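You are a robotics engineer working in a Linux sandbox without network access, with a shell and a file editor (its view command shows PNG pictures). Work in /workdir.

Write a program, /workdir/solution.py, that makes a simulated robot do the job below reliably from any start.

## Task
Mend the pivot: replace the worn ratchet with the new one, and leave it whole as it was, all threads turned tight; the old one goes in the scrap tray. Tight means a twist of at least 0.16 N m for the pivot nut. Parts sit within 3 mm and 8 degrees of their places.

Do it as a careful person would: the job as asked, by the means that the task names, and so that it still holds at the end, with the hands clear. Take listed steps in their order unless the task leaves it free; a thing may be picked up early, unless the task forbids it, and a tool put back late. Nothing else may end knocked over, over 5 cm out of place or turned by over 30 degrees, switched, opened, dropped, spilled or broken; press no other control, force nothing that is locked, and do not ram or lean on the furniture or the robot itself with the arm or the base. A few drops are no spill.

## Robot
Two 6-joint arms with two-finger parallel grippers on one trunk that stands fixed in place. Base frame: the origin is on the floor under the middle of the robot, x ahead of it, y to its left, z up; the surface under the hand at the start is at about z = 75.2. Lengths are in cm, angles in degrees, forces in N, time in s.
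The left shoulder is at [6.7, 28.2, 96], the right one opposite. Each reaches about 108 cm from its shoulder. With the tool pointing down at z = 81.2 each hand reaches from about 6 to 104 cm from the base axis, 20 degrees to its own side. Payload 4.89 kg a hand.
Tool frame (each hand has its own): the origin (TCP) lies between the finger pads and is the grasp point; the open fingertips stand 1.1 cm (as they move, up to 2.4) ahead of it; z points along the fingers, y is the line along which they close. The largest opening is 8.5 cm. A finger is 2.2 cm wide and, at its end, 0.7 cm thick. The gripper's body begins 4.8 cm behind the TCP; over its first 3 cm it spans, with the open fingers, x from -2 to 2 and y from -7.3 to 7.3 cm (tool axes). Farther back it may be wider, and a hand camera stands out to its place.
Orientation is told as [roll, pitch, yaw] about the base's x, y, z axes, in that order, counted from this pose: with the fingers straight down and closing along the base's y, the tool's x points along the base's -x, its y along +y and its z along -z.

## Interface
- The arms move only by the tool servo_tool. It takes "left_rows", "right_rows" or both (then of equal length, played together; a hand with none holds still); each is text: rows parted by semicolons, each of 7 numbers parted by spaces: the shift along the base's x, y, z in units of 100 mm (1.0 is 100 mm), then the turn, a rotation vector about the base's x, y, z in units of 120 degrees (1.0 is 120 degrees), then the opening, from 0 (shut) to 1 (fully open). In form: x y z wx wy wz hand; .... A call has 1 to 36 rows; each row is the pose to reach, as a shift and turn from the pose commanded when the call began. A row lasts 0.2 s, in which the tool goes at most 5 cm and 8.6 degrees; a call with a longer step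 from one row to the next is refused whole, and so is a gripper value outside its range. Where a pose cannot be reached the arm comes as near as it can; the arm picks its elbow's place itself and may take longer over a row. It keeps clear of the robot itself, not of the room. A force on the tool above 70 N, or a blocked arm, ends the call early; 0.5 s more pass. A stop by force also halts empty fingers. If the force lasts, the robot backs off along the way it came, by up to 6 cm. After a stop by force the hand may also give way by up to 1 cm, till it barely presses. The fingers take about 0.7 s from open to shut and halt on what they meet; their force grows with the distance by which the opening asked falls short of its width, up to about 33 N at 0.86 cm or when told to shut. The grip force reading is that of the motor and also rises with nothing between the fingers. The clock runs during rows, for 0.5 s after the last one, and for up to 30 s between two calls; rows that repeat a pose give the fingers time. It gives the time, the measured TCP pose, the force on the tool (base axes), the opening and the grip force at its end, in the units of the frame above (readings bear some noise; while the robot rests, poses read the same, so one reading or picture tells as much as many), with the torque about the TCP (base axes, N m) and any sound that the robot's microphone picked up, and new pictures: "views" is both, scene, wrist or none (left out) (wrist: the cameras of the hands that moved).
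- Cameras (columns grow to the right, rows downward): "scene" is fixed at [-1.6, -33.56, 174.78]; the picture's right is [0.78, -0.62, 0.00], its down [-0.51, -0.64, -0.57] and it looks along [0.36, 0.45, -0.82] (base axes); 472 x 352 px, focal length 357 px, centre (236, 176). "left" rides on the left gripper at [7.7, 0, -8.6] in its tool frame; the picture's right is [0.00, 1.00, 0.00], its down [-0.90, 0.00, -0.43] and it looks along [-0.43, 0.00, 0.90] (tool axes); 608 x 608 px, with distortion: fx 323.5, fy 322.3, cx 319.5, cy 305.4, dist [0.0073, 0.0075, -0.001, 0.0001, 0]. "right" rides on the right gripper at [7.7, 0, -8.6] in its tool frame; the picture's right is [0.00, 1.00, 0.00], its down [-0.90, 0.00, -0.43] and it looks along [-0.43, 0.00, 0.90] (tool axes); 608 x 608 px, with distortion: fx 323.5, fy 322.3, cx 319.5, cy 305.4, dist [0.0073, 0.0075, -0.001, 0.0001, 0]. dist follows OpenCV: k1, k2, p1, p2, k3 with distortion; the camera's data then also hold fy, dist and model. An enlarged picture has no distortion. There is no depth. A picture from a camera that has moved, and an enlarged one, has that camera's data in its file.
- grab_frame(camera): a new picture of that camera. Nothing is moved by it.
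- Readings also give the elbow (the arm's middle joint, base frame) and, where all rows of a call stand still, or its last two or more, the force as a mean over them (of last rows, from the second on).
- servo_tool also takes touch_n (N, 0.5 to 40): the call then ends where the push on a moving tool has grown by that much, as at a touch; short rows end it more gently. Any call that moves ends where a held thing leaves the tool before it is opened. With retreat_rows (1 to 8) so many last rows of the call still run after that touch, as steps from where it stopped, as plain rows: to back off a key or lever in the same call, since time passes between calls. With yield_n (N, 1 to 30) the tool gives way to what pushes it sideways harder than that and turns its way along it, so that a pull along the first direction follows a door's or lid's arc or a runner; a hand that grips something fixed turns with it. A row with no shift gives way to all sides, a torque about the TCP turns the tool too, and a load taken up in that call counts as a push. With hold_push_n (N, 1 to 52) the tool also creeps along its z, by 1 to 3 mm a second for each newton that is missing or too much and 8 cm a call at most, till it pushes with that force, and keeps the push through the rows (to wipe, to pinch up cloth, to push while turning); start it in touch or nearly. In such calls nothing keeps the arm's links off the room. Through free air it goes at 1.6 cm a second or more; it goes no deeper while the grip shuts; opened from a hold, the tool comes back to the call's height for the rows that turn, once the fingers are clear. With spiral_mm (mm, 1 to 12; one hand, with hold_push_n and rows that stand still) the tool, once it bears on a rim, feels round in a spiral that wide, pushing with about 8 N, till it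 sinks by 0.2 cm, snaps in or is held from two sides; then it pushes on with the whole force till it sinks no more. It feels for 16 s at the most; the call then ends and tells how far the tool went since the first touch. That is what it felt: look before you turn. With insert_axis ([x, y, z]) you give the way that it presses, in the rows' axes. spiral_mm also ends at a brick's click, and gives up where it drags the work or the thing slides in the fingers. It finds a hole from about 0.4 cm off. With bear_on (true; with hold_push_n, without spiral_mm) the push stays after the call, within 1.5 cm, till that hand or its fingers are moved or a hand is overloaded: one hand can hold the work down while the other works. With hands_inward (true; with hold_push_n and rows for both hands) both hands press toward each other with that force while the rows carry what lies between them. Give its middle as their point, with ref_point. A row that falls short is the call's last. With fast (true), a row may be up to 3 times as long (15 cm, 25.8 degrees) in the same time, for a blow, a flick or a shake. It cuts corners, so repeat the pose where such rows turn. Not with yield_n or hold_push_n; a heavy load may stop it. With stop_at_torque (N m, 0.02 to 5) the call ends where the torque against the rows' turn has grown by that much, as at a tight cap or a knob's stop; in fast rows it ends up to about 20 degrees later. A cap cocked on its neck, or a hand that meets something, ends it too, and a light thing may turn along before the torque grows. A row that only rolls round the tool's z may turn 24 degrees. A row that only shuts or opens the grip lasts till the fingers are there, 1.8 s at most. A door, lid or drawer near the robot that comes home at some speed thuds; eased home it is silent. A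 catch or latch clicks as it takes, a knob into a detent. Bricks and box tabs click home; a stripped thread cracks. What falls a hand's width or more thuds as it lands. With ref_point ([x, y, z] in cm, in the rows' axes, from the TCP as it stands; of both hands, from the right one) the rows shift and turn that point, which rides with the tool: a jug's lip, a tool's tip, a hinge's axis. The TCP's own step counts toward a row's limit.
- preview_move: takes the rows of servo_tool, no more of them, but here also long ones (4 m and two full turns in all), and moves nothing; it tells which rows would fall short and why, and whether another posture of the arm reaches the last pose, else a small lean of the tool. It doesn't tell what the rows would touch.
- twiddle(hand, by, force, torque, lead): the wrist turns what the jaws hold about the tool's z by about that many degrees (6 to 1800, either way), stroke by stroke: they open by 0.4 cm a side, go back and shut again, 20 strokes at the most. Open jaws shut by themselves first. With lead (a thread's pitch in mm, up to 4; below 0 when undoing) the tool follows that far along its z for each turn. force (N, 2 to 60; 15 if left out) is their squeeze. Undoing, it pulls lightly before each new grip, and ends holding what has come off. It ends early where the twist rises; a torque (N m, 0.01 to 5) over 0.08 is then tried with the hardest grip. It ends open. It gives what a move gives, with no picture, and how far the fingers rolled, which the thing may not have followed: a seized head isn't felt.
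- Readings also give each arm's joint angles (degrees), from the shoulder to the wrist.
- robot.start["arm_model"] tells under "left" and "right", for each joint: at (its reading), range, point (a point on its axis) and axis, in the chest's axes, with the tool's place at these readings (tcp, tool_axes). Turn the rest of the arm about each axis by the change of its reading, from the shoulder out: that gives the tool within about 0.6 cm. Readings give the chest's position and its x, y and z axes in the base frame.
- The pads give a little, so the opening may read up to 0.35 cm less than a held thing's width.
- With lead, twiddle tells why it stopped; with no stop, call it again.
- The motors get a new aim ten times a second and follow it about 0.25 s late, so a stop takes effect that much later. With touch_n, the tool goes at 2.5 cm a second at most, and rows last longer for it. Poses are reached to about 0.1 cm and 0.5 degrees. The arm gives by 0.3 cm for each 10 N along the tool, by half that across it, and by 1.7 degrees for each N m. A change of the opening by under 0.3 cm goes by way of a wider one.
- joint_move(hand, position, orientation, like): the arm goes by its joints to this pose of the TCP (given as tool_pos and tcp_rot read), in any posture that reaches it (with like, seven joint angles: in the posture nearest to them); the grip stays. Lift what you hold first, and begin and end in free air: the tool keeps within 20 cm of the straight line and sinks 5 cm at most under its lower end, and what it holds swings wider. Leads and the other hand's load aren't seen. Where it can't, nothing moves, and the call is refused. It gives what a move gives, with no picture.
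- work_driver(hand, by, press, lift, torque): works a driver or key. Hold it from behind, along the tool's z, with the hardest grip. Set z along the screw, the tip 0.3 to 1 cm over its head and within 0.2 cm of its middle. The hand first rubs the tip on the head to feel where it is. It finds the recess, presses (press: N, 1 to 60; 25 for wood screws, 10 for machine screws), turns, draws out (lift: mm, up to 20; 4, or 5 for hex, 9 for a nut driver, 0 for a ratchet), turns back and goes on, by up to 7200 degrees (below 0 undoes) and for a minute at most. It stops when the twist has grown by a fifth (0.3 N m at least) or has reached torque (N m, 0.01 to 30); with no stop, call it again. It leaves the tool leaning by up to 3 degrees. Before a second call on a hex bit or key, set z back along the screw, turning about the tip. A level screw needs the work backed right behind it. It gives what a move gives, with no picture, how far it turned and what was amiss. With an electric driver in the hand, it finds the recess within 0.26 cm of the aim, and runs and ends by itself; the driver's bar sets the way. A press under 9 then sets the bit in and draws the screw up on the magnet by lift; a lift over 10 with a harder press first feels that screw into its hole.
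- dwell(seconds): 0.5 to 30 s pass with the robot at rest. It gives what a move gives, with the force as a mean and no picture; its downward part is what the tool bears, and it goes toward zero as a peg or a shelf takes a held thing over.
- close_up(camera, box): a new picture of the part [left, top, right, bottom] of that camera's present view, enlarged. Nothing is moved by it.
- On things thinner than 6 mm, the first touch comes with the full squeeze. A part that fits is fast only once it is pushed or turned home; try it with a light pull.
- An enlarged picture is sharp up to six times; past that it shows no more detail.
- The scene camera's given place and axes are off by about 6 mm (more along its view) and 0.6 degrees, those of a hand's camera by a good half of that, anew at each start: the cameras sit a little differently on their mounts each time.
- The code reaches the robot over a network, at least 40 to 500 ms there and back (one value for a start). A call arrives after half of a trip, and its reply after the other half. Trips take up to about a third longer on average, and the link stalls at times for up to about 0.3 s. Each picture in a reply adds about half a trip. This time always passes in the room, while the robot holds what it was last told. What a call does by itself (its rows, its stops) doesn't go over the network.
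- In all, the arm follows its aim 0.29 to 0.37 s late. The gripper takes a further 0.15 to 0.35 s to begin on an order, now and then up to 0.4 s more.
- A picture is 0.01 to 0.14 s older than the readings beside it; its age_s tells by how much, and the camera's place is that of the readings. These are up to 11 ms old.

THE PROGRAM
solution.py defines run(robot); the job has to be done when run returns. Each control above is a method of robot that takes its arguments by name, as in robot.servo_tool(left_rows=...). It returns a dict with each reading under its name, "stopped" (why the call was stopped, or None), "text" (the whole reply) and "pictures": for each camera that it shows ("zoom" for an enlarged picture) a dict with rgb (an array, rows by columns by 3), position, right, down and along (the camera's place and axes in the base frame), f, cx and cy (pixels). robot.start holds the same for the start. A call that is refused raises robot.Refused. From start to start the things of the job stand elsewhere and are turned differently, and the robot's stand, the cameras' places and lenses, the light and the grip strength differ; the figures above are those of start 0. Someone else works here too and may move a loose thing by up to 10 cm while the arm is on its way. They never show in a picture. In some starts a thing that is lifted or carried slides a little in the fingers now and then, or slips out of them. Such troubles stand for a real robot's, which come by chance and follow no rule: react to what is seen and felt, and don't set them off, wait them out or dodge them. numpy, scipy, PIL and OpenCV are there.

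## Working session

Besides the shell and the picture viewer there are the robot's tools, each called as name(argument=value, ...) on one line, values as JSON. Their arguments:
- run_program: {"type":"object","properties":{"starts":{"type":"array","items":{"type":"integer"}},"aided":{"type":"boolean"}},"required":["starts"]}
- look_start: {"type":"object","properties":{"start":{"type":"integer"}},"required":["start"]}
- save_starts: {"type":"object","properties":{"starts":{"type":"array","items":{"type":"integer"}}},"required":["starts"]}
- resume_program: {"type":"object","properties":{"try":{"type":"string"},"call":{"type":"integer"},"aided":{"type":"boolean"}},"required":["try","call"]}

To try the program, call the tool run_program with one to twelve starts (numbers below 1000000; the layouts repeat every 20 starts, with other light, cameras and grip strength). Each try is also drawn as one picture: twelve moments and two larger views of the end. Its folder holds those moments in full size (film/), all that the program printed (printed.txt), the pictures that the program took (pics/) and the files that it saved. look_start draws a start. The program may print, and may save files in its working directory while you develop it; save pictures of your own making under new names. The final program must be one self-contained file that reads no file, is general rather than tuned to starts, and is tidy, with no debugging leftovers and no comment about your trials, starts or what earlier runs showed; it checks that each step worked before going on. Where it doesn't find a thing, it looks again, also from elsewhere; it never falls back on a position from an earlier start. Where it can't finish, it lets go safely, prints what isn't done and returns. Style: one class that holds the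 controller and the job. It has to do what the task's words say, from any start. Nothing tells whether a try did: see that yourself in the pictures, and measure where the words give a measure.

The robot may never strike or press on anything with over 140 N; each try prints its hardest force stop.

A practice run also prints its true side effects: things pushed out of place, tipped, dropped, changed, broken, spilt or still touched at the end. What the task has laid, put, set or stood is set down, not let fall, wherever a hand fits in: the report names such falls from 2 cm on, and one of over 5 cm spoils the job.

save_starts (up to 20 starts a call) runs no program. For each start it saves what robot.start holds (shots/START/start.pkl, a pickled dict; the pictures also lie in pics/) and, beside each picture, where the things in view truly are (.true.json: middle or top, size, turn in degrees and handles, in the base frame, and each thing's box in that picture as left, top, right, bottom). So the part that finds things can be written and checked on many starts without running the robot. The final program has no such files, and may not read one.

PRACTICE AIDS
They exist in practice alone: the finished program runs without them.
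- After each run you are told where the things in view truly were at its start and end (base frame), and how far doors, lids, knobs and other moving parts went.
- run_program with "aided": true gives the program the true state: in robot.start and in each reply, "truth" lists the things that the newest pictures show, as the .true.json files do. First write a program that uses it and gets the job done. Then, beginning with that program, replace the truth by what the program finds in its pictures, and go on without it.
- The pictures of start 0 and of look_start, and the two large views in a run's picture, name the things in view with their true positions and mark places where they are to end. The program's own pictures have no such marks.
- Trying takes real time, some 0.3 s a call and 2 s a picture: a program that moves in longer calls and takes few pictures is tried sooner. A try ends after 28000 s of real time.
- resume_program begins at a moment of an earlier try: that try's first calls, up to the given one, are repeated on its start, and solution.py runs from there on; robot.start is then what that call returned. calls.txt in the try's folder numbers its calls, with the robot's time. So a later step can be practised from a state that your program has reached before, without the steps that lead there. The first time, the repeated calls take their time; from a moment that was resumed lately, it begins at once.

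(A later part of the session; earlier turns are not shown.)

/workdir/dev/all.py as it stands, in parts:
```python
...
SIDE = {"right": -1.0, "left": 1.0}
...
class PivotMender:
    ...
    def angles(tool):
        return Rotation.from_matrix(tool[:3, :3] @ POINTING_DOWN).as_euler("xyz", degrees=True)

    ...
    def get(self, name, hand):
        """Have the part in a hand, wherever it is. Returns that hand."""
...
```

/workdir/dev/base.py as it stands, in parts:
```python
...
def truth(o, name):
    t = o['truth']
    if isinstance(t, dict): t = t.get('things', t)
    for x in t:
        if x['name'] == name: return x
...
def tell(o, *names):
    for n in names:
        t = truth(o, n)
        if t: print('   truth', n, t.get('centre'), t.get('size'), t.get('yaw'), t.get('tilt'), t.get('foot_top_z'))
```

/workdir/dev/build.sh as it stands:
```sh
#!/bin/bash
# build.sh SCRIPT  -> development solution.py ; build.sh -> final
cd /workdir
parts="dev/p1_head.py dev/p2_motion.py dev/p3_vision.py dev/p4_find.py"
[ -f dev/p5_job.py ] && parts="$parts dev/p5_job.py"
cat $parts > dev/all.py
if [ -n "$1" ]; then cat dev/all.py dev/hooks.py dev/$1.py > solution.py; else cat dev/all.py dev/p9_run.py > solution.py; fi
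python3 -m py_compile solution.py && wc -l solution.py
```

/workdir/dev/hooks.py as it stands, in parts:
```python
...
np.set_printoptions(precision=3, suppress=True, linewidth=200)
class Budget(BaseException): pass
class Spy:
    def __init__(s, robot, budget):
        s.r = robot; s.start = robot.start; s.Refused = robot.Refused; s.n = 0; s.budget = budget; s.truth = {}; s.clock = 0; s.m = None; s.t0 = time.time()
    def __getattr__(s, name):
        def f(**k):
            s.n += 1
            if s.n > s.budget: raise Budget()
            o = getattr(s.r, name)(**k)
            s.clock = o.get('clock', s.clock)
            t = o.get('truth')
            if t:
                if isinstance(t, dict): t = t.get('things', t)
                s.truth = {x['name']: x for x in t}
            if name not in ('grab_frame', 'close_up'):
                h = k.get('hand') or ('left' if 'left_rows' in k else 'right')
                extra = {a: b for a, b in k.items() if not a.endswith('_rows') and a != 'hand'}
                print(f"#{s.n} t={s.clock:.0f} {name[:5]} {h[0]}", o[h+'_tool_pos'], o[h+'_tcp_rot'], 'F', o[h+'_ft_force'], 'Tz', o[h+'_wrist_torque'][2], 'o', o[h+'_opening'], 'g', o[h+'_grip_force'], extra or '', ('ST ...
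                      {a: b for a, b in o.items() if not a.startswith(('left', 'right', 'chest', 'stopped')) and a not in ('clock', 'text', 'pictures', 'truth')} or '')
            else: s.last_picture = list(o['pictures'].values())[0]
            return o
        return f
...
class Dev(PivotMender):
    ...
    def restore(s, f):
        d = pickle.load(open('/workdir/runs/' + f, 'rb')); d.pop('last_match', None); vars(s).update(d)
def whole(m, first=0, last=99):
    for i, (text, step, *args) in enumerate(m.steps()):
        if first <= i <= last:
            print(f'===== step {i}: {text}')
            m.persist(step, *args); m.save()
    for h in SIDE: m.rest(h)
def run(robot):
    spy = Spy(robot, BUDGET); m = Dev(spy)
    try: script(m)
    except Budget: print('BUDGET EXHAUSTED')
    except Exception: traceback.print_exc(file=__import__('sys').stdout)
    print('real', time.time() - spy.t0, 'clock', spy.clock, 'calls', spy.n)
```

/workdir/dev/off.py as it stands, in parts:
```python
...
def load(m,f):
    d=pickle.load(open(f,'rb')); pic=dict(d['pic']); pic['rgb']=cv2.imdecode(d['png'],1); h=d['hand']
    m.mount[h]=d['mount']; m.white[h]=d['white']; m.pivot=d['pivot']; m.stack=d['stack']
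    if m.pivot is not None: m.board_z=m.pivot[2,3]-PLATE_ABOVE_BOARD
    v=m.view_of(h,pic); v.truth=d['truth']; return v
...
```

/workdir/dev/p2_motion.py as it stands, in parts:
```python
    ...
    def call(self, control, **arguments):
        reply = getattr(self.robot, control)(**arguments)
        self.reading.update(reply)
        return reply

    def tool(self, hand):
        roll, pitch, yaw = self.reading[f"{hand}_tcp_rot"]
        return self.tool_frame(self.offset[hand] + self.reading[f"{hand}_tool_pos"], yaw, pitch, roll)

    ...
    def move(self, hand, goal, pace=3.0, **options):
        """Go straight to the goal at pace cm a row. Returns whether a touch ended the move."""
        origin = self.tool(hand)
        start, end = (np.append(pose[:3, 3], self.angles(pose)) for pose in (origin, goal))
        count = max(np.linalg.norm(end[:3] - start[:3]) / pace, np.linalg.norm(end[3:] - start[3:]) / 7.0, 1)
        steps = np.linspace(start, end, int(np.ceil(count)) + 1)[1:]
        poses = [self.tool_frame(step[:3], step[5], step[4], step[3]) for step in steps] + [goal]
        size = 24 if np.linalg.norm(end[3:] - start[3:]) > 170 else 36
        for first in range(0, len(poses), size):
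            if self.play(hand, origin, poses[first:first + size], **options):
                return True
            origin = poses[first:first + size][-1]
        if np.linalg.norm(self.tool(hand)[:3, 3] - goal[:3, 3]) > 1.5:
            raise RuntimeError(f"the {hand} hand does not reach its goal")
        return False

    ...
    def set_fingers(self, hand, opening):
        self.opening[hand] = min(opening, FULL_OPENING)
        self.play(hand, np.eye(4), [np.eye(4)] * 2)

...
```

```bash
cd /workdir; awk '/step 1/,/^#80/' runs/009_start1/printed.txt | cut -c1-330 | head -34; for s in 0 2 3 4 5; do echo $s; grep twidd runs/009_start$s/printed.txt | cut -c1-420; done
```

```text
===== step 1: find the new ratchet
#41 t=86 servo r [32.98, -19.49, 111.91] [-0.1, 0.1, 90.0] F [0.0, 0.1, -0.3] Tz -0.01 o 0.02 g 31.2   
   see v[43] new ratchet: match 1.00 support 0.96 [ 31.012 -19.034  76.66 ] hd -2.1 tilt [ 0.2 -0.1]  ('truth', [31.0, -19.0, 76.9], -90.0, 0)
== state043 real 141s stack ['worn ratchet', 'damper ring', 'visor carrier', 'pivot cover', 'pivot nut'] held {'right': None, 'left': None} pivot [ 47.933  -0.594 103.084] hd 90.3 tilt [1.3 0.9]
===== step 2: take off the pivot nut
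#44 t=94 servo r [47.8, 1.13, 111.53] [-0.1, 0.4, 90.3] F [0.3, 0.1, 0.1] Tz 0.01 o 5.6 g 0.1   
   see v[45] pivot nut: match 0.93 support 0.69 [ 48.003  -0.545 105.761] hd 90.3 tilt [1.2 1.1]  ('truth', [47.9, -0.5, 106.3], -90.0, 1)
#46 t=96 servo r [47.96, 0.83, 111.77] [0.0, -0.1, 90.4] F [0.3, -0.7, 0.2] Tz 0.01 o 5.6 g 0.0   
   see v[47] pivot nut: match 0.94 support 0.66 [ 47.993  -0.535 105.735] hd 90.3 tilt [1.2 1. ]  ('truth', [47.9, -0.5, 106.3], -90.0, 1)
#48 t=98 servo r [48.05, -0.44, 110.39] [1.4, 0.8, 90.4] F [-0.4, 1.2, -0.5] Tz 0.0 o 3.74 g 0.1   
#49 t=100 servo r [47.96, -0.57, 109.55] [1.4, 0.8, 90.4] F [0.1, 0.3, 0.1] Tz -0.04 o 3.74 g 0.1   
#50 t=102 servo r [47.96, -0.56, 108.24] [1.4, 0.8, 89.9] F [0.0, 0.0, 0.3] Tz 0.02 o 3.74 g 0.0 {'touch_n': 4.0}  
#51 t=103 servo r [47.92, -0.47, 108.21] [1.4, 0.8, 90.4] F [-0.9, 0.1, 0.4] Tz 0.01 o 3.74 g 0.1 {'touch_n': 6.0}  
#52 t=176 twidd r [47.96, -0.44, 108.37] [0.8, -1.4, -179.6] F [0.5, -0.3, 0.0] Tz -0.01 o 3.87 g 0.0 {'by': -1260, 'lead': -1.0, 'force': 30.0}  {'fingers rolled': -811.0, 'strokes': 6}
#53 t=178 servo r [47.85, -0.48, 111.92] [0.8, -1.4, -179.6] F [-0.4, 0.4, 0.5] Tz 0.01 o 5.57 g 0.1   
#54 t=180 servo r [47.87, -0.14, 111.78] [0.9, -1.5, -152.3] F [0.1, -1.1, -0.5] Tz -0.04 o 5.57 g 0.1   
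#55 t=181 servo r [47.88, -0.16, 111.79] [0.9, -1.5, -152.3] F [0.8, 0.0, 0.4] Tz 0.02 o 5.57 g 0.0   
   see v[56] pivot nut: match 0.93 support 0.74 [ 48.418  -0.198 105.931] hd 90.3 tilt [1.3 0.9]  ('truth', [48.3, -0.2, 106.4], 2.0, 3)
#57 t=183 servo r [47.74, -0.08, 111.8] [1.0, -1.0, -152.3] F [-0.3, -0.5, 0.9] Tz 0.0 o 3.66 g 0.0   
#58 t=184 servo r [47.71, 0.03, 111.8] [1.0, -1.0, -152.3] F [-0.2, 1.5, -0.2] Tz -0.03 o 3.66 g 0.0   
#59 t=186 servo r [47.69, 0.1, 111.8] [1.5, -1.1, -151.8] F [0.0, -0.9, 1.0] Tz 0.01 o 3.66 g 0.0   
#60 t=187 servo r [47.69, 0.1, 111.8] [1.5, -1.1, -151.8] F [1.7, 1.2, 0.4] Tz 0.02 o 3.66 g 0.0   
Trying again: the right hand does not reach its goal.
#61 t=188 servo r [47.69, 0.1, 111.8] [1.5, -1.1, -151.8] F [-0.3, 0.0, -0.1] Tz -0.03 o 3.66 g 0.0   
#62 t=189 servo l [35.72, 31.79, 119.79] [0.3, -0.2, 0.2] F [-0.4, 0.3, -0.4] Tz 0.01 o 0.02 g 31.5   
#63 t=191 servo r [47.66, 0.22, 111.8] [1.4, -1.1, -151.8] F [-0.1, 0.2, 0.8] Tz -0.02 o 5.56 g 0.1   
#64 t=192 servo r [47.53, 0.24, 111.8] [2.0, -1.2, -151.3] F [0.2, -0.7, 0.2] Tz -0.03 o 5.56 g 0.0   
   see v[65] pivot nut: match 0.91 support 0.75 [ 48.426  -0.191 105.956] hd 90.3 tilt [1.3 1. ]  ('truth', [48.3, -0.2, 106.4], 2.0, 3)
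#66 t=194 servo r [47.5, 0.37, 111.81] [1.9, -1.2, -151.3] F [0.0, 0.0, -0.4] Tz 0.01 o 5.56 g 0.0   
#67 t=195 servo r [47.5, 0.38, 111.81] [1.9, -1.2, -151.3] F [-0.4, -0.3, -0.3] Tz -0.03 o 5.56 g 0.1   
   see v[68] pivot nut: match 0.94 support 0.75 [ 48.431  -0.181 105.947] hd 90.3 tilt [1.3 1. ]  ('truth', [48.3, -0.2, 106.4], 2.0, 3)
#69 t=197 servo r [47.47, 0.45, 111.82] [1.9, -1.2, -151.3] F [-0.6, -0.3, -0.9] Tz 0.02 o 3.66 g 0.1   
#70 t=198 servo r [47.35, 0.54, 111.78] [2.5, -1.3, -150.8] F [-0.1, -0.2, 1.3] Tz 0.01 o 3.66 g 0.1   
Trying again: the right hand does not reach its goal.
0
#53 t=155 twidd r [43.0, 4.61, 108.64] [1.4, -1.2, -170.1] F [-0.1, 0.6, 0.6] Tz 0.03 o 3.88 g 0.1 {'by': -1260, 'lead': -1.0, 'force': 30.0}  {'fingers rolled': -641.0, 'strokes': 6}
2
#53 t=166 twidd r [48.03, -10.48, 108.56] [1.3, -1.2, 169.5] F [0.5, -0.3, -0.3] Tz -0.03 o 3.87 g 0.1 {'by': -1260, 'lead': -1.0, 'force': 30.0}  {'fingers rolled': -800.0, 'strokes': 6}
#61 t=243 twidd r [47.9, -10.45, 108.72] [1.4, -1.1, 170.4] F [-0.2, 0.3, 0.6] Tz 0.0 o 3.8 g 0.1 {'by': -1260, 'lead': -1.0, 'force': 30.0}  {'fingers rolled': -800.0, 'strokes': 5}
#69 t=302 twidd r [48.05, -10.44, 109.41] [1.2, -1.0, 170.2] F [-0.5, -0.2, 0.1] Tz 0.01 o 2.39 g 40.6 {'by': -1260, 'lead': -1.0, 'force': 30.0} STOP it has come off its thread and is still held {'fingers rolled': -620.0, 'strokes': 4}
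3
#53 t=186 twidd r [43.29, -0.34, 108.88] [0.5, -0.9, -178.7] F [-1.1, -0.2, 0.3] Tz -0.02 o 3.87 g 0.1 {'by': -1260, 'lead': -1.0, 'force': 30.0}  {'fingers rolled': -810.0, 'strokes': 6}
4
#52 t=170 twidd r [47.96, 4.5, 108.34] [0.6, -1.4, -169.0] F [-0.3, 0.5, 0.1] Tz 0.04 o 3.87 g 0.0 {'by': -1260, 'lead': -1.0, 'force': 30.0}  {'fingers rolled': -641.0, 'strokes': 6}
5
#53 t=163 twidd r [47.91, -0.48, 108.51] [1.7, -1.3, 179.4] F [0.7, -0.1, 0.6] Tz 0.0 o 3.88 g 0.1 {'by': -1260, 'lead': -1.0, 'force': 30.0}  {'fingers rolled': -811.0, 'strokes': 6}
#63 t=241 twidd r [48.2, -0.68, 108.71] [0.5, -1.4, 179.3] F [-0.4, -0.5, 0.0] Tz 0.01 o 3.87 g 0.2 {'by': -1260, 'lead': -1.0, 'force': 30.0}  {'fingers rolled': -810.0, 'strokes': 6}
#73 t=304 twidd r [48.11, -0.72, 109.29] [1.1, -1.2, 179.2] F [0.1, 0.7, 0.0] Tz -0.03 o 2.59 g 41.7 {'by': -1260, 'lead': -1.0, 'force': 30.0} STOP it has come off its thread and is still held {'fingers rolled': -630.0, 'strokes': 5}
```

```bash
cd /workdir; python3 - <<'E'
s=open('dev/hooks.py').read()
s=s.replace("class Budget(BaseException): pass\n","""class Budget(BaseException): pass
say = print
LOG = open('log.txt', 'w', buffering=1)
def print(*a, **k):
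    say(*a, file=LOG)
    if a and isinstance(a[0], str) and a[0].startswith(('Trying again', 'Not done', 'Done')): say(*[str(x)[:110] for x in a])
""")
s=s.replace("except Budget: print('BUDGET EXHAUSTED')","except Budget: say('BUDGET EXHAUSTED')")
s=s.replace("except Exception: traceback.print_exc(file=__import__('sys').stdout)","except Exception as e: traceback.print_exc(file=LOG); say('EXC', repr(e))")
s=s.replace("    print('real', time.time()","    say('real', time.time()")
s=s.replace("def whole(m,","""def tell(m, hand='right', names=('green helmet', 'pivot nut')):
    m.robot.grab_frame(camera='scene')
    print('   TRUTH', [(n, m.robot.truth[n]['centre'], m.robot.truth[n]['yaw'], m.robot.truth[n]['tilt']) for n in names if n in m.robot.truth])
def whole(m,""")
s=s.replace("'Tz', o[h+'_wrist_torque'][2]","'T', o[h+'_wrist_torque']")
open('dev/hooks.py','w').write(s)
s=open('dev/p2_motion.py').read()
s=s.replace("""        start, end = (np.append(pose[:3, 3], self.angles(pose)) for pose in (origin, goal))
""","""        start, end = (np.append(pose[:3, 3], self.angles(pose)) for pose in (origin, goal))
        joints = self.reading[f"{hand}_joint angles"]
        start[5] += 360.0 * round((SIDE[hand] * (joints[6] - joints[0]) - start[5]) / 360.0)
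""")
open('dev/p2_motion.py','w').write(s)
E
cat > dev/s3.py <<'E'
BUDGET = 120
def roll(m, h, deg, step=20, hold=1, dz=0, **k):
    ax = m.tool(h)[:3, 2] * -1
    n = int(np.ceil(abs(deg)/step)); fr = [(i+1)/n for i in range(n)] + [1]*hold
    rows = ';'.join(' '.join('%.5f' % v for v in [*(ax*dz*f/10), *(ax*deg*f/120), m.opening[h]/8.5]) for f in fr)
    return m.call('servo_tool', **{h+'_rows': rows}, **k)
def script(m):
    m.restore('009_start1/state043.pkl'); h = 'right'
    tell(m)
    m.set_fingers(h, 0); m.call('dwell', seconds=1); tell(m)
    for i in range(8):
        roll(m, h, 3, hold=3)
        if i % 2: tell(m)
    for i in range(2): roll(m, h, 15, hold=3)
    tell(m)
    print('--- tighten again')
    roll(m, h, -24, hold=3)
    for i in range(16):
        roll(m, h, -3, hold=3)
        if i % 4 == 3: tell(m)
    m.set_fingers(h, 3.6); tell(m)
    print('--- long stroke')
    roll(m, h, -170, hold=1); m.set_fingers(h, 0); tell(m)
    roll(m, h, 30, step=3); tell(m)
    roll(m, h, 220, step=22); m.call('dwell', seconds=1); tell(m)
    m.set_fingers(h, 3.6); tell(m)
E
dev/build.sh s3; sed -n 48,53p runs/009_start1/calls.txt
```

```text
1149 solution.py
48 98.1 s servo_tool
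49 99.6 s servo_tool
50 102.1 s servo_tool
51 103.4 s servo_tool
52 176.2 s twiddle
53 177.7 s servo_tool
```

resume_program(try="runs/009_start1", call=51, aided=true)

```text
start 1: the program crashed; ended at 102 s after 0 calls; force stops 0; side effects: none; picture: runs/010_start1/film.png
truly, at the start (base frame, cm): new ratchet middle [31.0, -19.0, 76.9], turned -90.0 degrees; visor carrier middle [47.9, 0.6, 104.7], turned -90.0 degrees; pivot cover middle [47.9, -0.6, 105.4], turned -90.0 degrees; pawl middle [47.9, -3.6, 103.6], turned -90.0 degrees; pivot nut middle [47.9, -0.5, 106.3], turned -90.0 degrees; worn ratchet middle [47.9, -0.6, 103.4], turned -90.0 degrees; scrap tray top [32.1, 14.8, 76.2], turned -90.0 degrees; green helmet middle [48.2, -0.8, 91.9], turned -90.0 degrees
truly, at the end (base frame, cm): new ratchet middle [31.0, -19.0, 76.9], turned -90.0 degrees; visor carrier middle [47.9, 0.6, 104.7], turned -90.0 degrees; pivot cover middle [47.9, -0.6, 105.4], turned -90.0 degrees; pawl middle [47.9, -3.6, 103.6], turned -90.0 degrees; pivot nut middle [47.9, -0.5, 106.3], turned -90.0 degrees; worn ratchet middle [47.9, -0.6, 103.4], turned -90.0 degrees; scrap tray top [32.1, 14.8, 76.2], turned -90.0 degrees; green helmet middle [48.2, -0.8, 91.9], turned -90.0 degrees; cradle board middle [45.0, -1.0, 77.6], turned -90.0 degrees; pivot leaflet middle [74.1, 1.6, 89.0], turned -89.0 degrees; scrap tray middle [32.1, 14.8, 77.2], turned -90.0 degrees; green cloth middle [35.8, 33.4, 76.9]
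Traceback (most recent call last):
  File "solution.py", line 1119, in run
    spy = Spy(robot, BUDGET); m = Dev(spy)
                                  ~~~^^^^^
  File "solution.py", line 64, in __init__
    self.lens = {hand: robot.start["pictures"][hand] for hand in SIDE}
                       ~~~~~~~~~~~~~~~~~~~~~~~^^^^^^
KeyError: 'right'
```

```bash
cd /workdir; cut -c1-200 runs/010_start1/log.txt
```

```text
(no output)
```

```bash
cd /workdir; python3 - <<'E'
s=open('dev/hooks.py').read()
s=s.replace("s.r = robot; s.start = robot.start;","s.r = robot; s.start = dict(robot.start);")
s=s.replace("    def __getattr__(s, name):","""        if 'left' not in s.start.get('pictures', {}) or 'scene' not in s.start['pictures']:
            s0 = pickle.load(open('/workdir/shots/0/start.pkl', 'rb')); s.start['pictures'] = s0['pictures']; s.start.setdefault('arm_model', s0['arm_model'])
            if 'left_tool_pos' not in s.start: s.start.update({k: v for k, v in robot.dwell(seconds=0.5).items() if k != 'pictures'})
    def __getattr__(s, name):""")
open('dev/hooks.py','w').write(s)
E
dev/build.sh s3
```

```text
1152 solution.py
```

resume_program(try="runs/009_start1", call=51, aided=true)

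```text
start 1: the program ran to its end; ended at 177 s after 52 calls; force stops 0; side effects: none; picture: runs/011_start1/film.png
truly, at the start (base frame, cm): new ratchet middle [31.0, -19.0, 76.9], turned -90.0 degrees; visor carrier middle [47.9, 0.6, 104.7], turned -90.0 degrees; pivot cover middle [47.9, -0.6, 105.4], turned -90.0 degrees; pawl middle [47.9, -3.6, 103.6], turned -90.0 degrees; pivot nut middle [47.9, -0.5, 106.3], turned -90.0 degrees; worn ratchet middle [47.9, -0.6, 103.4], turned -90.0 degrees; scrap tray top [32.1, 14.8, 76.2], turned -90.0 degrees; green helmet middle [48.2, -0.8, 91.9], turned -90.0 degrees
truly, at the end (base frame, cm): new ratchet middle [31.0, -19.0, 76.9], turned -90.0 degrees; visor carrier middle [47.9, 0.6, 104.7], turned -91.0 degrees; pivot cover middle [47.9, -0.6, 105.4], turned -91.0 degrees; pawl middle [47.9, -3.6, 103.6], turned -90.0 degrees; pivot nut middle [47.9, -0.6, 106.4], turned 130.0 degrees; worn ratchet middle [47.9, -0.7, 103.4], turned -90.0 degrees; scrap tray top [32.1, 14.8, 76.2], turned -90.0 degrees; green helmet middle [48.2, -0.8, 91.9], turned -90.0 degrees; cradle board middle [45.0, -1.0, 77.6], turned -90.0 degrees; pivot leaflet middle [74.1, 1.6, 89.0], turned -89.0 degrees; scrap tray middle [32.1, 14.8, 77.2], turned -90.0 degrees; green cloth middle [35.8, 33.4, 76.9]
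real 298.83143949508667 clock 176.2 calls 52
```

```bash
cd /workdir; cut -c1-170 runs/011_start1/log.txt
```

```text
   TRUTH [('green helmet', [48.2, -0.8, 91.9], -90.0, 1), ('pivot nut', [47.9, -0.5, 106.3], -90.0, 1)]
#2 t=104 servo r [47.96, -0.5, 108.16] [1.4, 1.3, 90.3] F [0.3, -0.7, 0.8] T [-0.05, -0.03, 0.01] o 2.61 g 38.7   
#3 t=106 dwell r [47.96, -0.5, 108.16] [1.4, 1.3, 90.3] F [-0.7, -0.6, -1.0] T [-0.03, 0.03, -0.01] o 2.61 g 38.8 {'seconds': 1}  
   TRUTH [('green helmet', [48.2, -0.8, 91.9], -90.0, 1), ('pivot nut', [47.9, -0.5, 106.3], -90.0, 1)]
#5 t=108 servo r [47.96, -0.51, 108.17] [1.3, 0.9, 93.2] F [0.1, 0.2, 1.0] T [-0.01, -0.04, -0.07] o 2.61 g 39.1   
#6 t=110 servo r [47.96, -0.51, 108.17] [1.5, 0.9, 96.2] F [-0.7, 0.0, -0.7] T [0.0, 0.05, -0.07] o 2.61 g 39.0   
   TRUTH [('green helmet', [48.2, -0.8, 91.9], -90.0, 1), ('pivot nut', [47.9, -0.5, 106.3], -84.0, 1)]
#8 t=112 servo r [47.97, -0.48, 108.16] [1.8, 1.0, 99.3] F [1.7, -3.2, -0.5] T [-0.01, 0.16, -0.09] o 2.61 g 38.9   
#9 t=115 servo r [47.96, -0.5, 108.17] [1.7, 1.0, 102.4] F [0.7, 0.4, 0.7] T [0.0, 0.21, -0.04] o 2.61 g 39.4   
   TRUTH [('green helmet', [48.2, -0.8, 91.9], -90.0, 1), ('pivot nut', [47.9, -0.5, 106.3], -78.0, 1)]
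#11 t=117 servo r [47.97, -0.44, 108.17] [1.9, 0.9, 105.4] F [2.7, -2.0, -0.4] T [-0.07, 0.07, -0.07] o 2.61 g 38.9   
#12 t=119 servo r [47.97, -0.49, 108.17] [1.9, 0.7, 108.3] F [0.7, -0.3, -1.2] T [-0.03, 0.18, -0.04] o 2.61 g 39.0   
   TRUTH [('green helmet', [48.2, -0.8, 91.9], -90.0, 1), ('pivot nut', [47.9, -0.5, 106.3], -72.0, 1)]
#14 t=121 servo r [47.97, -0.46, 108.17] [1.9, 0.5, 111.4] F [0.6, -2.3, 0.1] T [-0.04, 0.02, -0.03] o 2.61 g 39.1   
#15 t=122 servo r [47.97, -0.49, 108.17] [2.0, 0.5, 114.3] F [-0.2, -1.6, -0.1] T [-0.05, 0.02, -0.02] o 2.61 g 38.2   
   TRUTH [('green helmet', [48.2, -0.8, 91.9], -90.0, 1), ('pivot nut', [47.9, -0.5, 106.3], -66.0, 1)]
#17 t=125 servo r [47.95, -0.51, 108.18] [1.9, 0.0, 129.0] F [0.6, -1.7, -0.7] T [-0.11, 0.01, 0.01] o 2.61 g 38.6   
#18 t=126 servo r [47.93, -0.51, 108.19] [1.9, -0.5, 144.4] F [1.9, -2.2, -0.8] T [-0.13, -0.05, -0.03] o 2.61 g 39.3   
   TRUTH [('green helmet', [48.2, -0.8, 91.9], -89.0, 1), ('pivot nut', [47.9, -0.6, 106.3], -36.0, 1)]
--- tighten again
#20 t=129 servo r [47.92, -0.48, 108.19] [1.8, 0.4, 120.6] F [0.6, -1.4, 0.5] T [-0.06, 0.09, 0.03] o 2.61 g 38.8   
#21 t=130 servo r [47.93, -0.53, 108.18] [2.0, 0.4, 117.4] F [0.5, -1.1, -0.8] T [0.06, 0.04, 0.05] o 2.61 g 38.9   
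#22 t=132 servo r [47.92, -0.54, 108.18] [1.9, 0.5, 114.6] F [0.9, -1.8, -0.9] T [-0.06, 0.18, -0.01] o 2.61 g 38.6   
#23 t=134 servo r [47.94, -0.49, 108.19] [1.9, 0.6, 111.3] F [0.0, -2.2, -0.7] T [-0.06, 0.19, 0.01] o 2.61 g 38.6   
#24 t=135 servo r [47.94, -0.53, 108.19] [1.8, 0.7, 108.4] F [0.1, -2.5, 0.3] T [0.01, -0.01, 0.05] o 2.61 g 39.4   
   TRUTH [('green helmet', [48.2, -0.8, 91.9], -90.0, 1), ('pivot nut', [47.9, -0.6, 106.3], -72.0, 1)]
#26 t=138 servo r [47.96, -0.6, 108.18] [1.8, 0.6, 105.4] F [-0.1, -1.2, 0.7] T [-0.01, -0.01, 0.04] o 2.61 g 38.8   
#27 t=139 servo r [47.96, -0.59, 108.18] [1.8, 0.7, 102.4] F [0.5, -1.8, -0.1] T [0.03, 0.05, 0.07] o 2.61 g 39.0   
#28 t=141 servo r [47.94, -0.55, 108.19] [1.7, 0.9, 99.5] F [0.7, -1.6, 0.7] T [-0.04, 0.03, 0.1] o 2.61 g 38.8   
#29 t=143 servo r [47.94, -0.54, 108.19] [1.6, 1.0, 96.7] F [1.4, -2.6, 0.1] T [-0.05, 0.0, 0.06] o 2.61 g 39.2   
   TRUTH [('green helmet', [48.2, -0.8, 91.9], -90.0, 1), ('pivot nut', [47.9, -0.6, 106.3], -84.0, 1)]
#31 t=145 servo r [47.96, -0.57, 108.19] [1.5, 0.9, 93.6] F [1.2, -1.3, -0.3] T [-0.07, 0.18, 0.07] o 2.61 g 39.6   
#32 t=146 servo r [47.97, -0.52, 108.19] [1.6, 1.1, 90.6] F [1.5, -1.2, -2.8] T [-0.02, 0.1, 0.06] o 2.61 g 38.8   
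#33 t=148 servo r [47.91, -0.56, 108.21] [1.4, 1.2, 87.7] F [1.0, 0.1, 0.3] T [-0.05, 0.13, 0.16] o 2.61 g 38.9   
#34 t=150 servo r [47.92, -0.56, 108.2] [1.5, 1.2, 84.7] F [0.3, -0.3, -0.5] T [-0.07, -0.01, 0.15] o 2.61 g 39.2   
   TRUTH [('green helmet', [48.2, -0.9, 91.9], -91.0, 1), ('pivot nut', [47.9, -0.6, 106.3], -95.0, 1)]
#36 t=152 servo r [47.94, -0.55, 108.21] [1.2, 1.3, 81.6] F [0.7, -0.2, 0.2] T [-0.03, -0.08, 0.18] o 2.61 g 38.7   
#37 t=154 servo r [47.96, -0.54, 108.2] [1.2, 1.2, 78.7] F [0.5, 0.4, 0.3] T [0.04, 0.11, 0.15] o 2.61 g 39.1   
#38 t=155 servo r [47.95, -0.53, 108.21] [1.2, 1.3, 75.6] F [3.2, -1.6, -0.2] T [-0.03, 0.04, 0.07] o 2.61 g 39.5   
#39 t=157 servo r [47.97, -0.45, 108.22] [0.9, 1.8, 72.5] F [2.1, -1.0, 0.1] T [-0.04, 0.02, 0.1] o 2.61 g 38.4   
   TRUTH [('green helmet', [48.2, -0.9, 91.9], -92.0, 2), ('pivot nut', [47.9, -0.5, 106.3], -102.0, 2)]
#41 t=160 servo r [47.93, -0.51, 108.23] [0.9, 1.5, 72.4] F [0.2, -0.2, 0.1] T [-0.01, 0.03, 0.0] o 3.54 g 0.1   
   TRUTH [('green helmet', [48.2, -0.8, 91.9], -92.0, 2), ('pivot nut', [48.1, -0.4, 106.3], -102.0, 2)]
--- long stroke
#43 t=163 servo r [47.89, -0.5, 108.22] [-1.2, -1.3, -97.6] F [0.1, 0.4, -0.3] T [-0.05, 0.0, 0.04] o 3.54 g 0.1   
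#44 t=165 servo r [48.0, -0.56, 108.24] [-1.0, -1.4, -97.5] F [3.5, -1.7, 0.9] T [-0.11, -0.06, 0.1] o 2.59 g 38.8   
   TRUTH [('green helmet', [48.2, -0.9, 91.9], -91.0, 2), ('pivot nut', [48.0, -0.5, 106.3], -102.0, 2)]
#46 t=169 servo r [47.98, -0.52, 108.24] [-1.6, -0.9, -67.9] F [1.6, -2.0, 0.5] T [-0.08, 0.05, -0.18] o 2.41 g 38.7   
   TRUTH [('green helmet', [48.2, -0.8, 91.9], -90.0, 1), ('pivot nut', [47.9, -0.5, 106.3], -90.0, 1)]
#48 t=172 servo r [47.92, -0.5, 108.28] [1.5, -0.1, 152.5] F [-2.0, -1.6, -0.5] T [-0.04, -0.12, 0.05] o 2.41 g 38.6   
#49 t=174 dwell r [47.93, -0.49, 108.28] [1.6, 0.0, 152.4] F [0.9, -0.2, 0.6] T [-0.07, -0.15, 0.04] o 2.41 g 39.2 {'seconds': 1}  
   TRUTH [('green helmet', [48.2, -0.8, 91.9], -90.0, 1), ('pivot nut', [47.9, -0.6, 106.4], 130.0, 1)]
#51 t=176 servo r [47.93, -0.52, 108.18] [1.7, -0.1, 152.4] F [-0.6, 0.2, 0.2] T [0.0, -0.02, 0.01] o 3.63 g 0.1   
   TRUTH [('green helmet', [48.2, -0.8, 91.9], -90.0, 1), ('pivot nut', [47.9, -0.6, 106.4], 130.0, 1)]
```

```bash
cd /workdir; ls; ls dev; wc -l dev/p*.py dev/hooks.py; cat dev/build.sh; cat dev/p1_head.py
```

```text
__pycache__
dev
pics
runs
shots
solution.py
start0
v
all.py
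base.py
build.sh
e1.py
e2.py
e3.py
e4.py
e5.py
e6.py
hooks.py
mont.py
off.py
p1_head.py
p2_motion.py
p3_vision.py
p4_find.py
p5_job.py
s1.py
s2.py
s3.py
t1.py
t10.py
t11.py
t2.py
t3.py
t4.py
t5.py
t6.py
t7.py
t8.py
t9.py
  182 dev/p1_head.py
  100 dev/p2_motion.py
  254 dev/p3_vision.py
  274 dev/p4_find.py
  236 dev/p5_job.py
   80 dev/hooks.py
 1126 total
#!/bin/bash
# build.sh SCRIPT  -> development solution.py ; build.sh -> final
cd /workdir
parts="dev/p1_head.py dev/p2_motion.py dev/p3_vision.py dev/p4_find.py"
[ -f dev/p5_job.py ] && parts="$parts dev/p5_job.py"
cat $parts > dev/all.py
if [ -n "$1" ]; then cat dev/all.py dev/hooks.py dev/$1.py > solution.py; else cat dev/all.py dev/p9_run.py > solution.py; fi
python3 -m py_compile solution.py && wc -l solution.py
"""Replace the worn ratchet in the visor pivot of a helmet.

The stack on the stud is taken off part by part and laid on the board, the worn
ratchet goes into the scrap tray, and the stack is built up again on the new one.
Lengths are in cm, angles in degrees, and poses are 4 x 4 frames.

Pivot frame: origin where the stud meets its plate, z up the stud, x toward the
guide pin. Part frame: origin at the bottom of the bore, z up, x along the tab.
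"""
from types import SimpleNamespace

import cv2
import numpy as np
from scipy.optimize import least_squares
from scipy.spatial import cKDTree
from scipy.spatial.transform import Rotation

WORN, NEW, RING = "worn ratchet", "new ratchet", "damper ring"
CARRIER, COVER, NUT = "visor carrier", "pivot cover", "pivot nut"
POSTS = "stud and guide pin"

# The parts: width across the grip, thickness, bore radius, height of the seat on the stud.
WIDTH = {WORN: 4.0, NEW: 4.0, RING: 2.6, CARRIER: 3.2, COVER: 5.2, NUT: 2.6}
THICK = {WORN: 0.7, NEW: 0.7, RING: 0.6, CARRIER: 0.7, COVER: 0.7, NUT: 1.1}
BORE = {WORN: 0.35, NEW: 0.35, RING: 0.35, CARRIER: 0.35, COVER: 0.35, NUT: 0.33}
SEAT = {WORN: 0.0, NEW: 0.0, RING: 0.7, CARRIER: 1.3, COVER: 2.0, NUT: 2.7}
TEETH, TOOTH_DEPTH = 18, 0.155
TAB_LENGTH, TAB_WIDTH = 4.1, 1.6
STUD_RADIUS, STUD_SHOULDER, STUD_TOP, STUD_TIP_RADIUS = 0.3, 3.38, 3.62, 0.19
PIN_RADIUS, PIN_TOP, PIN_OFFSET = 0.25, 2.1, 3.3
PAWL_OFFSET, PAWL_TOP = 3.0, 0.9
THREAD_PITCH_MM = 1.0
NUT_TORQUE, LEAST_TORQUE = 0.25, 0.19

# The bench.
TABLE_Z = 75.2
BOARD_ABOVE_TABLE = 0.6
PLATE_ABOVE_BOARD = 27.25
TRAY_FLOOR, TRAY_RIM, TRAY_SIZE = 0.4, 2.8, (11.0, 9.0)

# The robot.
SIDE = {"right": -1.0, "left": 1.0}
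POINTING_DOWN = np.diag([-1.0, 1.0, -1.0])
FULL_OPENING = 8.5
TIP_REACH = ([0, 2, 3, 4, 5, 6, 7, 8.5], [2.40, 2.40, 2.34, 2.24, 2.09, 1.89, 1.61, 1.08])
CAMERA_PLACE = np.array([7.7, 0.0, -8.6])
CAMERA_AXES = np.array([[0.0, -0.9033, -0.429], [1.0, 0.0, 0.0], [0.0, -0.429, 0.9033]])
WRIST_BACK, WRIST_STEP, WRIST_ASIDE = 24.2, 10.0, 13.4
YAW_LIMIT = 110.0
TIP_CLEARANCE = 0.06
TRIES = 8
TOUCHED = "as much as was asked"
# Yaw of the tool, and where the nut lies in the tool frame.
CALIBRATION_VIEWS = [(0, (0, 0, 7)), (-90, (0, 0, 4.5)), (-60, (7, 5, 4.5)), (0, (7, -5, 4.5)),
                     (45, (-2, 0, 13)), (90, (6, 0, 4.5)), (90, (0, 0, 4.5))]


class PivotMender:
    """Controller, vision and job."""

    def __init__(self, robot):
        self.robot = robot
        self.reading = dict(robot.start)
        self.lens = {hand: robot.start["pictures"][hand] for hand in SIDE}
        self.white = {hand: self.white_of(self.lens[hand]["rgb"]) for hand in SIDE}
        self.mount = {hand: self.frame(CAMERA_PLACE, CAMERA_AXES) for hand in SIDE}
        self.offset = {hand: np.zeros(3) for hand in SIDE}
        self.opening = {hand: FULL_OPENING for hand in SIDE}
        self.held = {hand: None for hand in SIDE}
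        self.hold = {hand: np.eye(4) for hand in SIDE}
        self.worker, self.scrapper = "right", "left"
        self.nut_height = SEAT[NUT]
        self.near_stud = False
        self.pivot = None
        self.board_z = TABLE_Z + BOARD_ABOVE_TABLE
        self.stack = [WORN, RING, CARRIER, COVER, NUT]
        self.lying = {}
        self.done = []

    # ------------------------------------------------------------------ geometry

    @staticmethod
    def frame(position=(0, 0, 0), axes=None, yaw=0.0):
        pose = np.eye(4)
        pose[:3, :3] = Rotation.from_euler("z", yaw, degrees=True).as_matrix()
        if axes is not None:
            pose[:3, :3] = pose[:3, :3] @ Rotation.from_matrix(axes).as_matrix()
        pose[:3, 3] = position
        return pose

    def tool_frame(self, position, yaw, pitch=0.0, roll=0.0):
        turn = Rotation.from_euler("xy", [roll, pitch], degrees=True).as_matrix()
        return self.frame(position, turn @ POINTING_DOWN, yaw)

    def nudged(self, pose, step):
        """The pose shifted by step[:3] and turned by step[3:], in its own axes."""
        return pose @ self.frame(step[:3], Rotation.from_rotvec(step[3:], degrees=True).as_matrix())

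    def aimed(self, point, spot, yaw, pitch=0.0, roll=0.0):
        """The tool pose that has the point at that spot of the tool frame."""
        return self.tool_frame(point, yaw, pitch, roll) @ self.frame(-np.asarray(spot, float))

    @staticmethod
    def apply(pose, points):
        return np.asarray(points, float) @ pose[:3, :3].T + pose[:3, 3]

    @staticmethod
    def heading(pose):
        return float(np.degrees(np.arctan2(pose[1, 0], pose[0, 0])))

    @staticmethod
    def lean(pose):
        return float(np.degrees(np.arccos(min(1.0, abs(pose[2, 2])))))

    @staticmethod
    def wrap(angle, period=360.0):
        return (angle + period / 2) % period - period / 2

    @staticmethod
    def angles(tool):
        return Rotation.from_matrix(tool[:3, :3] @ POINTING_DOWN).as_euler("xyz", degrees=True)

    @staticmethod
    def tip(opening):
        """How far the fingertips stand ahead of the TCP."""
        return float(np.interp(opening, *TIP_REACH))

    def on_stud(self, height):
        return self.pivot @ self.frame((0, 0, height))

    def travel_z(self):
        if self.pivot is None:
            return self.board_z + PLATE_ABOVE_BOARD + 15.0
        return self.pivot[2, 3] + SEAT[NUT] + THICK[NUT] + 5.0

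    def helmet_hull(self):
        """Points on a convex hull of the helmet, and the height of its widest part."""
        around, along = np.meshgrid(np.linspace(0, 2 * np.pi, 120), np.linspace(-13.3, 12.7, 60))
        girth = np.sqrt(1 - (along / np.where(along < 0, 13.31, 21.0)) ** 2)
        girth = np.vstack([girth, girth[-1] * np.linspace(0, 1, 16)[:, None]])
        along = np.vstack([along, np.repeat(along[-1:], 16, axis=0)])
        around = around[:1]
        points = np.stack([14.3 * girth * np.cos(around) - 0.25, along,
                           12.3 * girth * np.sin(around) - 12.5], axis=-1).reshape(-1, 3)
        level = self.frame(self.pivot[:3, 3], yaw=self.heading(self.pivot))
        return self.apply(level, points), self.pivot[2, 3] - 12.5

    def room(self, hand, places, turn, opening):
        """Gap between the helmet and an arm that goes straight down to each place."""
        places = np.atleast_2d(places)
        spread = 4.0 + 0.1 * opening
        gripper = np.array(
            [(0, side * (opening / 2 + 0.4), z, 1.2) for side in (-1, 1) for z in (1, -1)]
            + [(0, side * (spread - inward), z, 2.3) for side in (-1, 1)
               for inward, z in ((0.8, -3), (0, -5.5), (0.5, -8))]
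            + [(0, 0, z, 4.1) for z in np.arange(-8, -29, -2.5)]
            + [(7.7, 0, -9.5, 2.8), (4.5, 0, -11.5, 2.2)])
        centres = [places + turn @ ball[:3] for ball in gripper]
        radii = list(gripper[:, 3])

        wrist = places - WRIST_BACK * turn[:, 2]
        base = np.add(self.robot.start["arm_model"][hand]["point"][0], self.reading["chest position"])
        reach = wrist[:, :2] - base[:2]
        bearing = np.arctan2(reach[:, 1], reach[:, 0]) + SIDE[hand] * np.arcsin(
            np.minimum(1.0, WRIST_ASIDE / np.linalg.norm(reach, axis=1)))
        ahead = np.stack([np.cos(bearing), np.sin(bearing), 0 * bearing], axis=1)
        outward = SIDE[hand] * np.cross([0, 0, 1], ahead)
        back = -SIDE[hand] * np.cross(turn[:, 2], outward)
        back /= np.linalg.norm(back, axis=1, keepdims=True)
        knuckle = wrist + WRIST_STEP * back
        links = [wrist + back * WRIST_STEP / 2] + [knuckle + outward * d for d in np.arange(-2, 10, 2.5)]
        forearm = [knuckle + outward * WRIST_ASIDE + d * ([0, 0, 0.5] - 0.85 * ahead) for d in (0, 3, 6, 9)]
        centres = np.array(centres + links + forearm)
        radii = np.array(radii + [4.7] * len(links) + [7.2] * len(forearm))

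        hull, widest = self.helmet_hull()
        centres[..., 2] = np.maximum(centres[..., 2], widest)
        distance, nearest = cKDTree(hull).query(centres)
        middle = np.append(self.pivot[:2, 3], widest)
        inside = ((centres - hull[nearest]) * (hull[nearest] - middle)).sum(axis=-1) < 0
        return (np.where(inside, -distance, distance) - radii[:, None]).min(axis=0)
```

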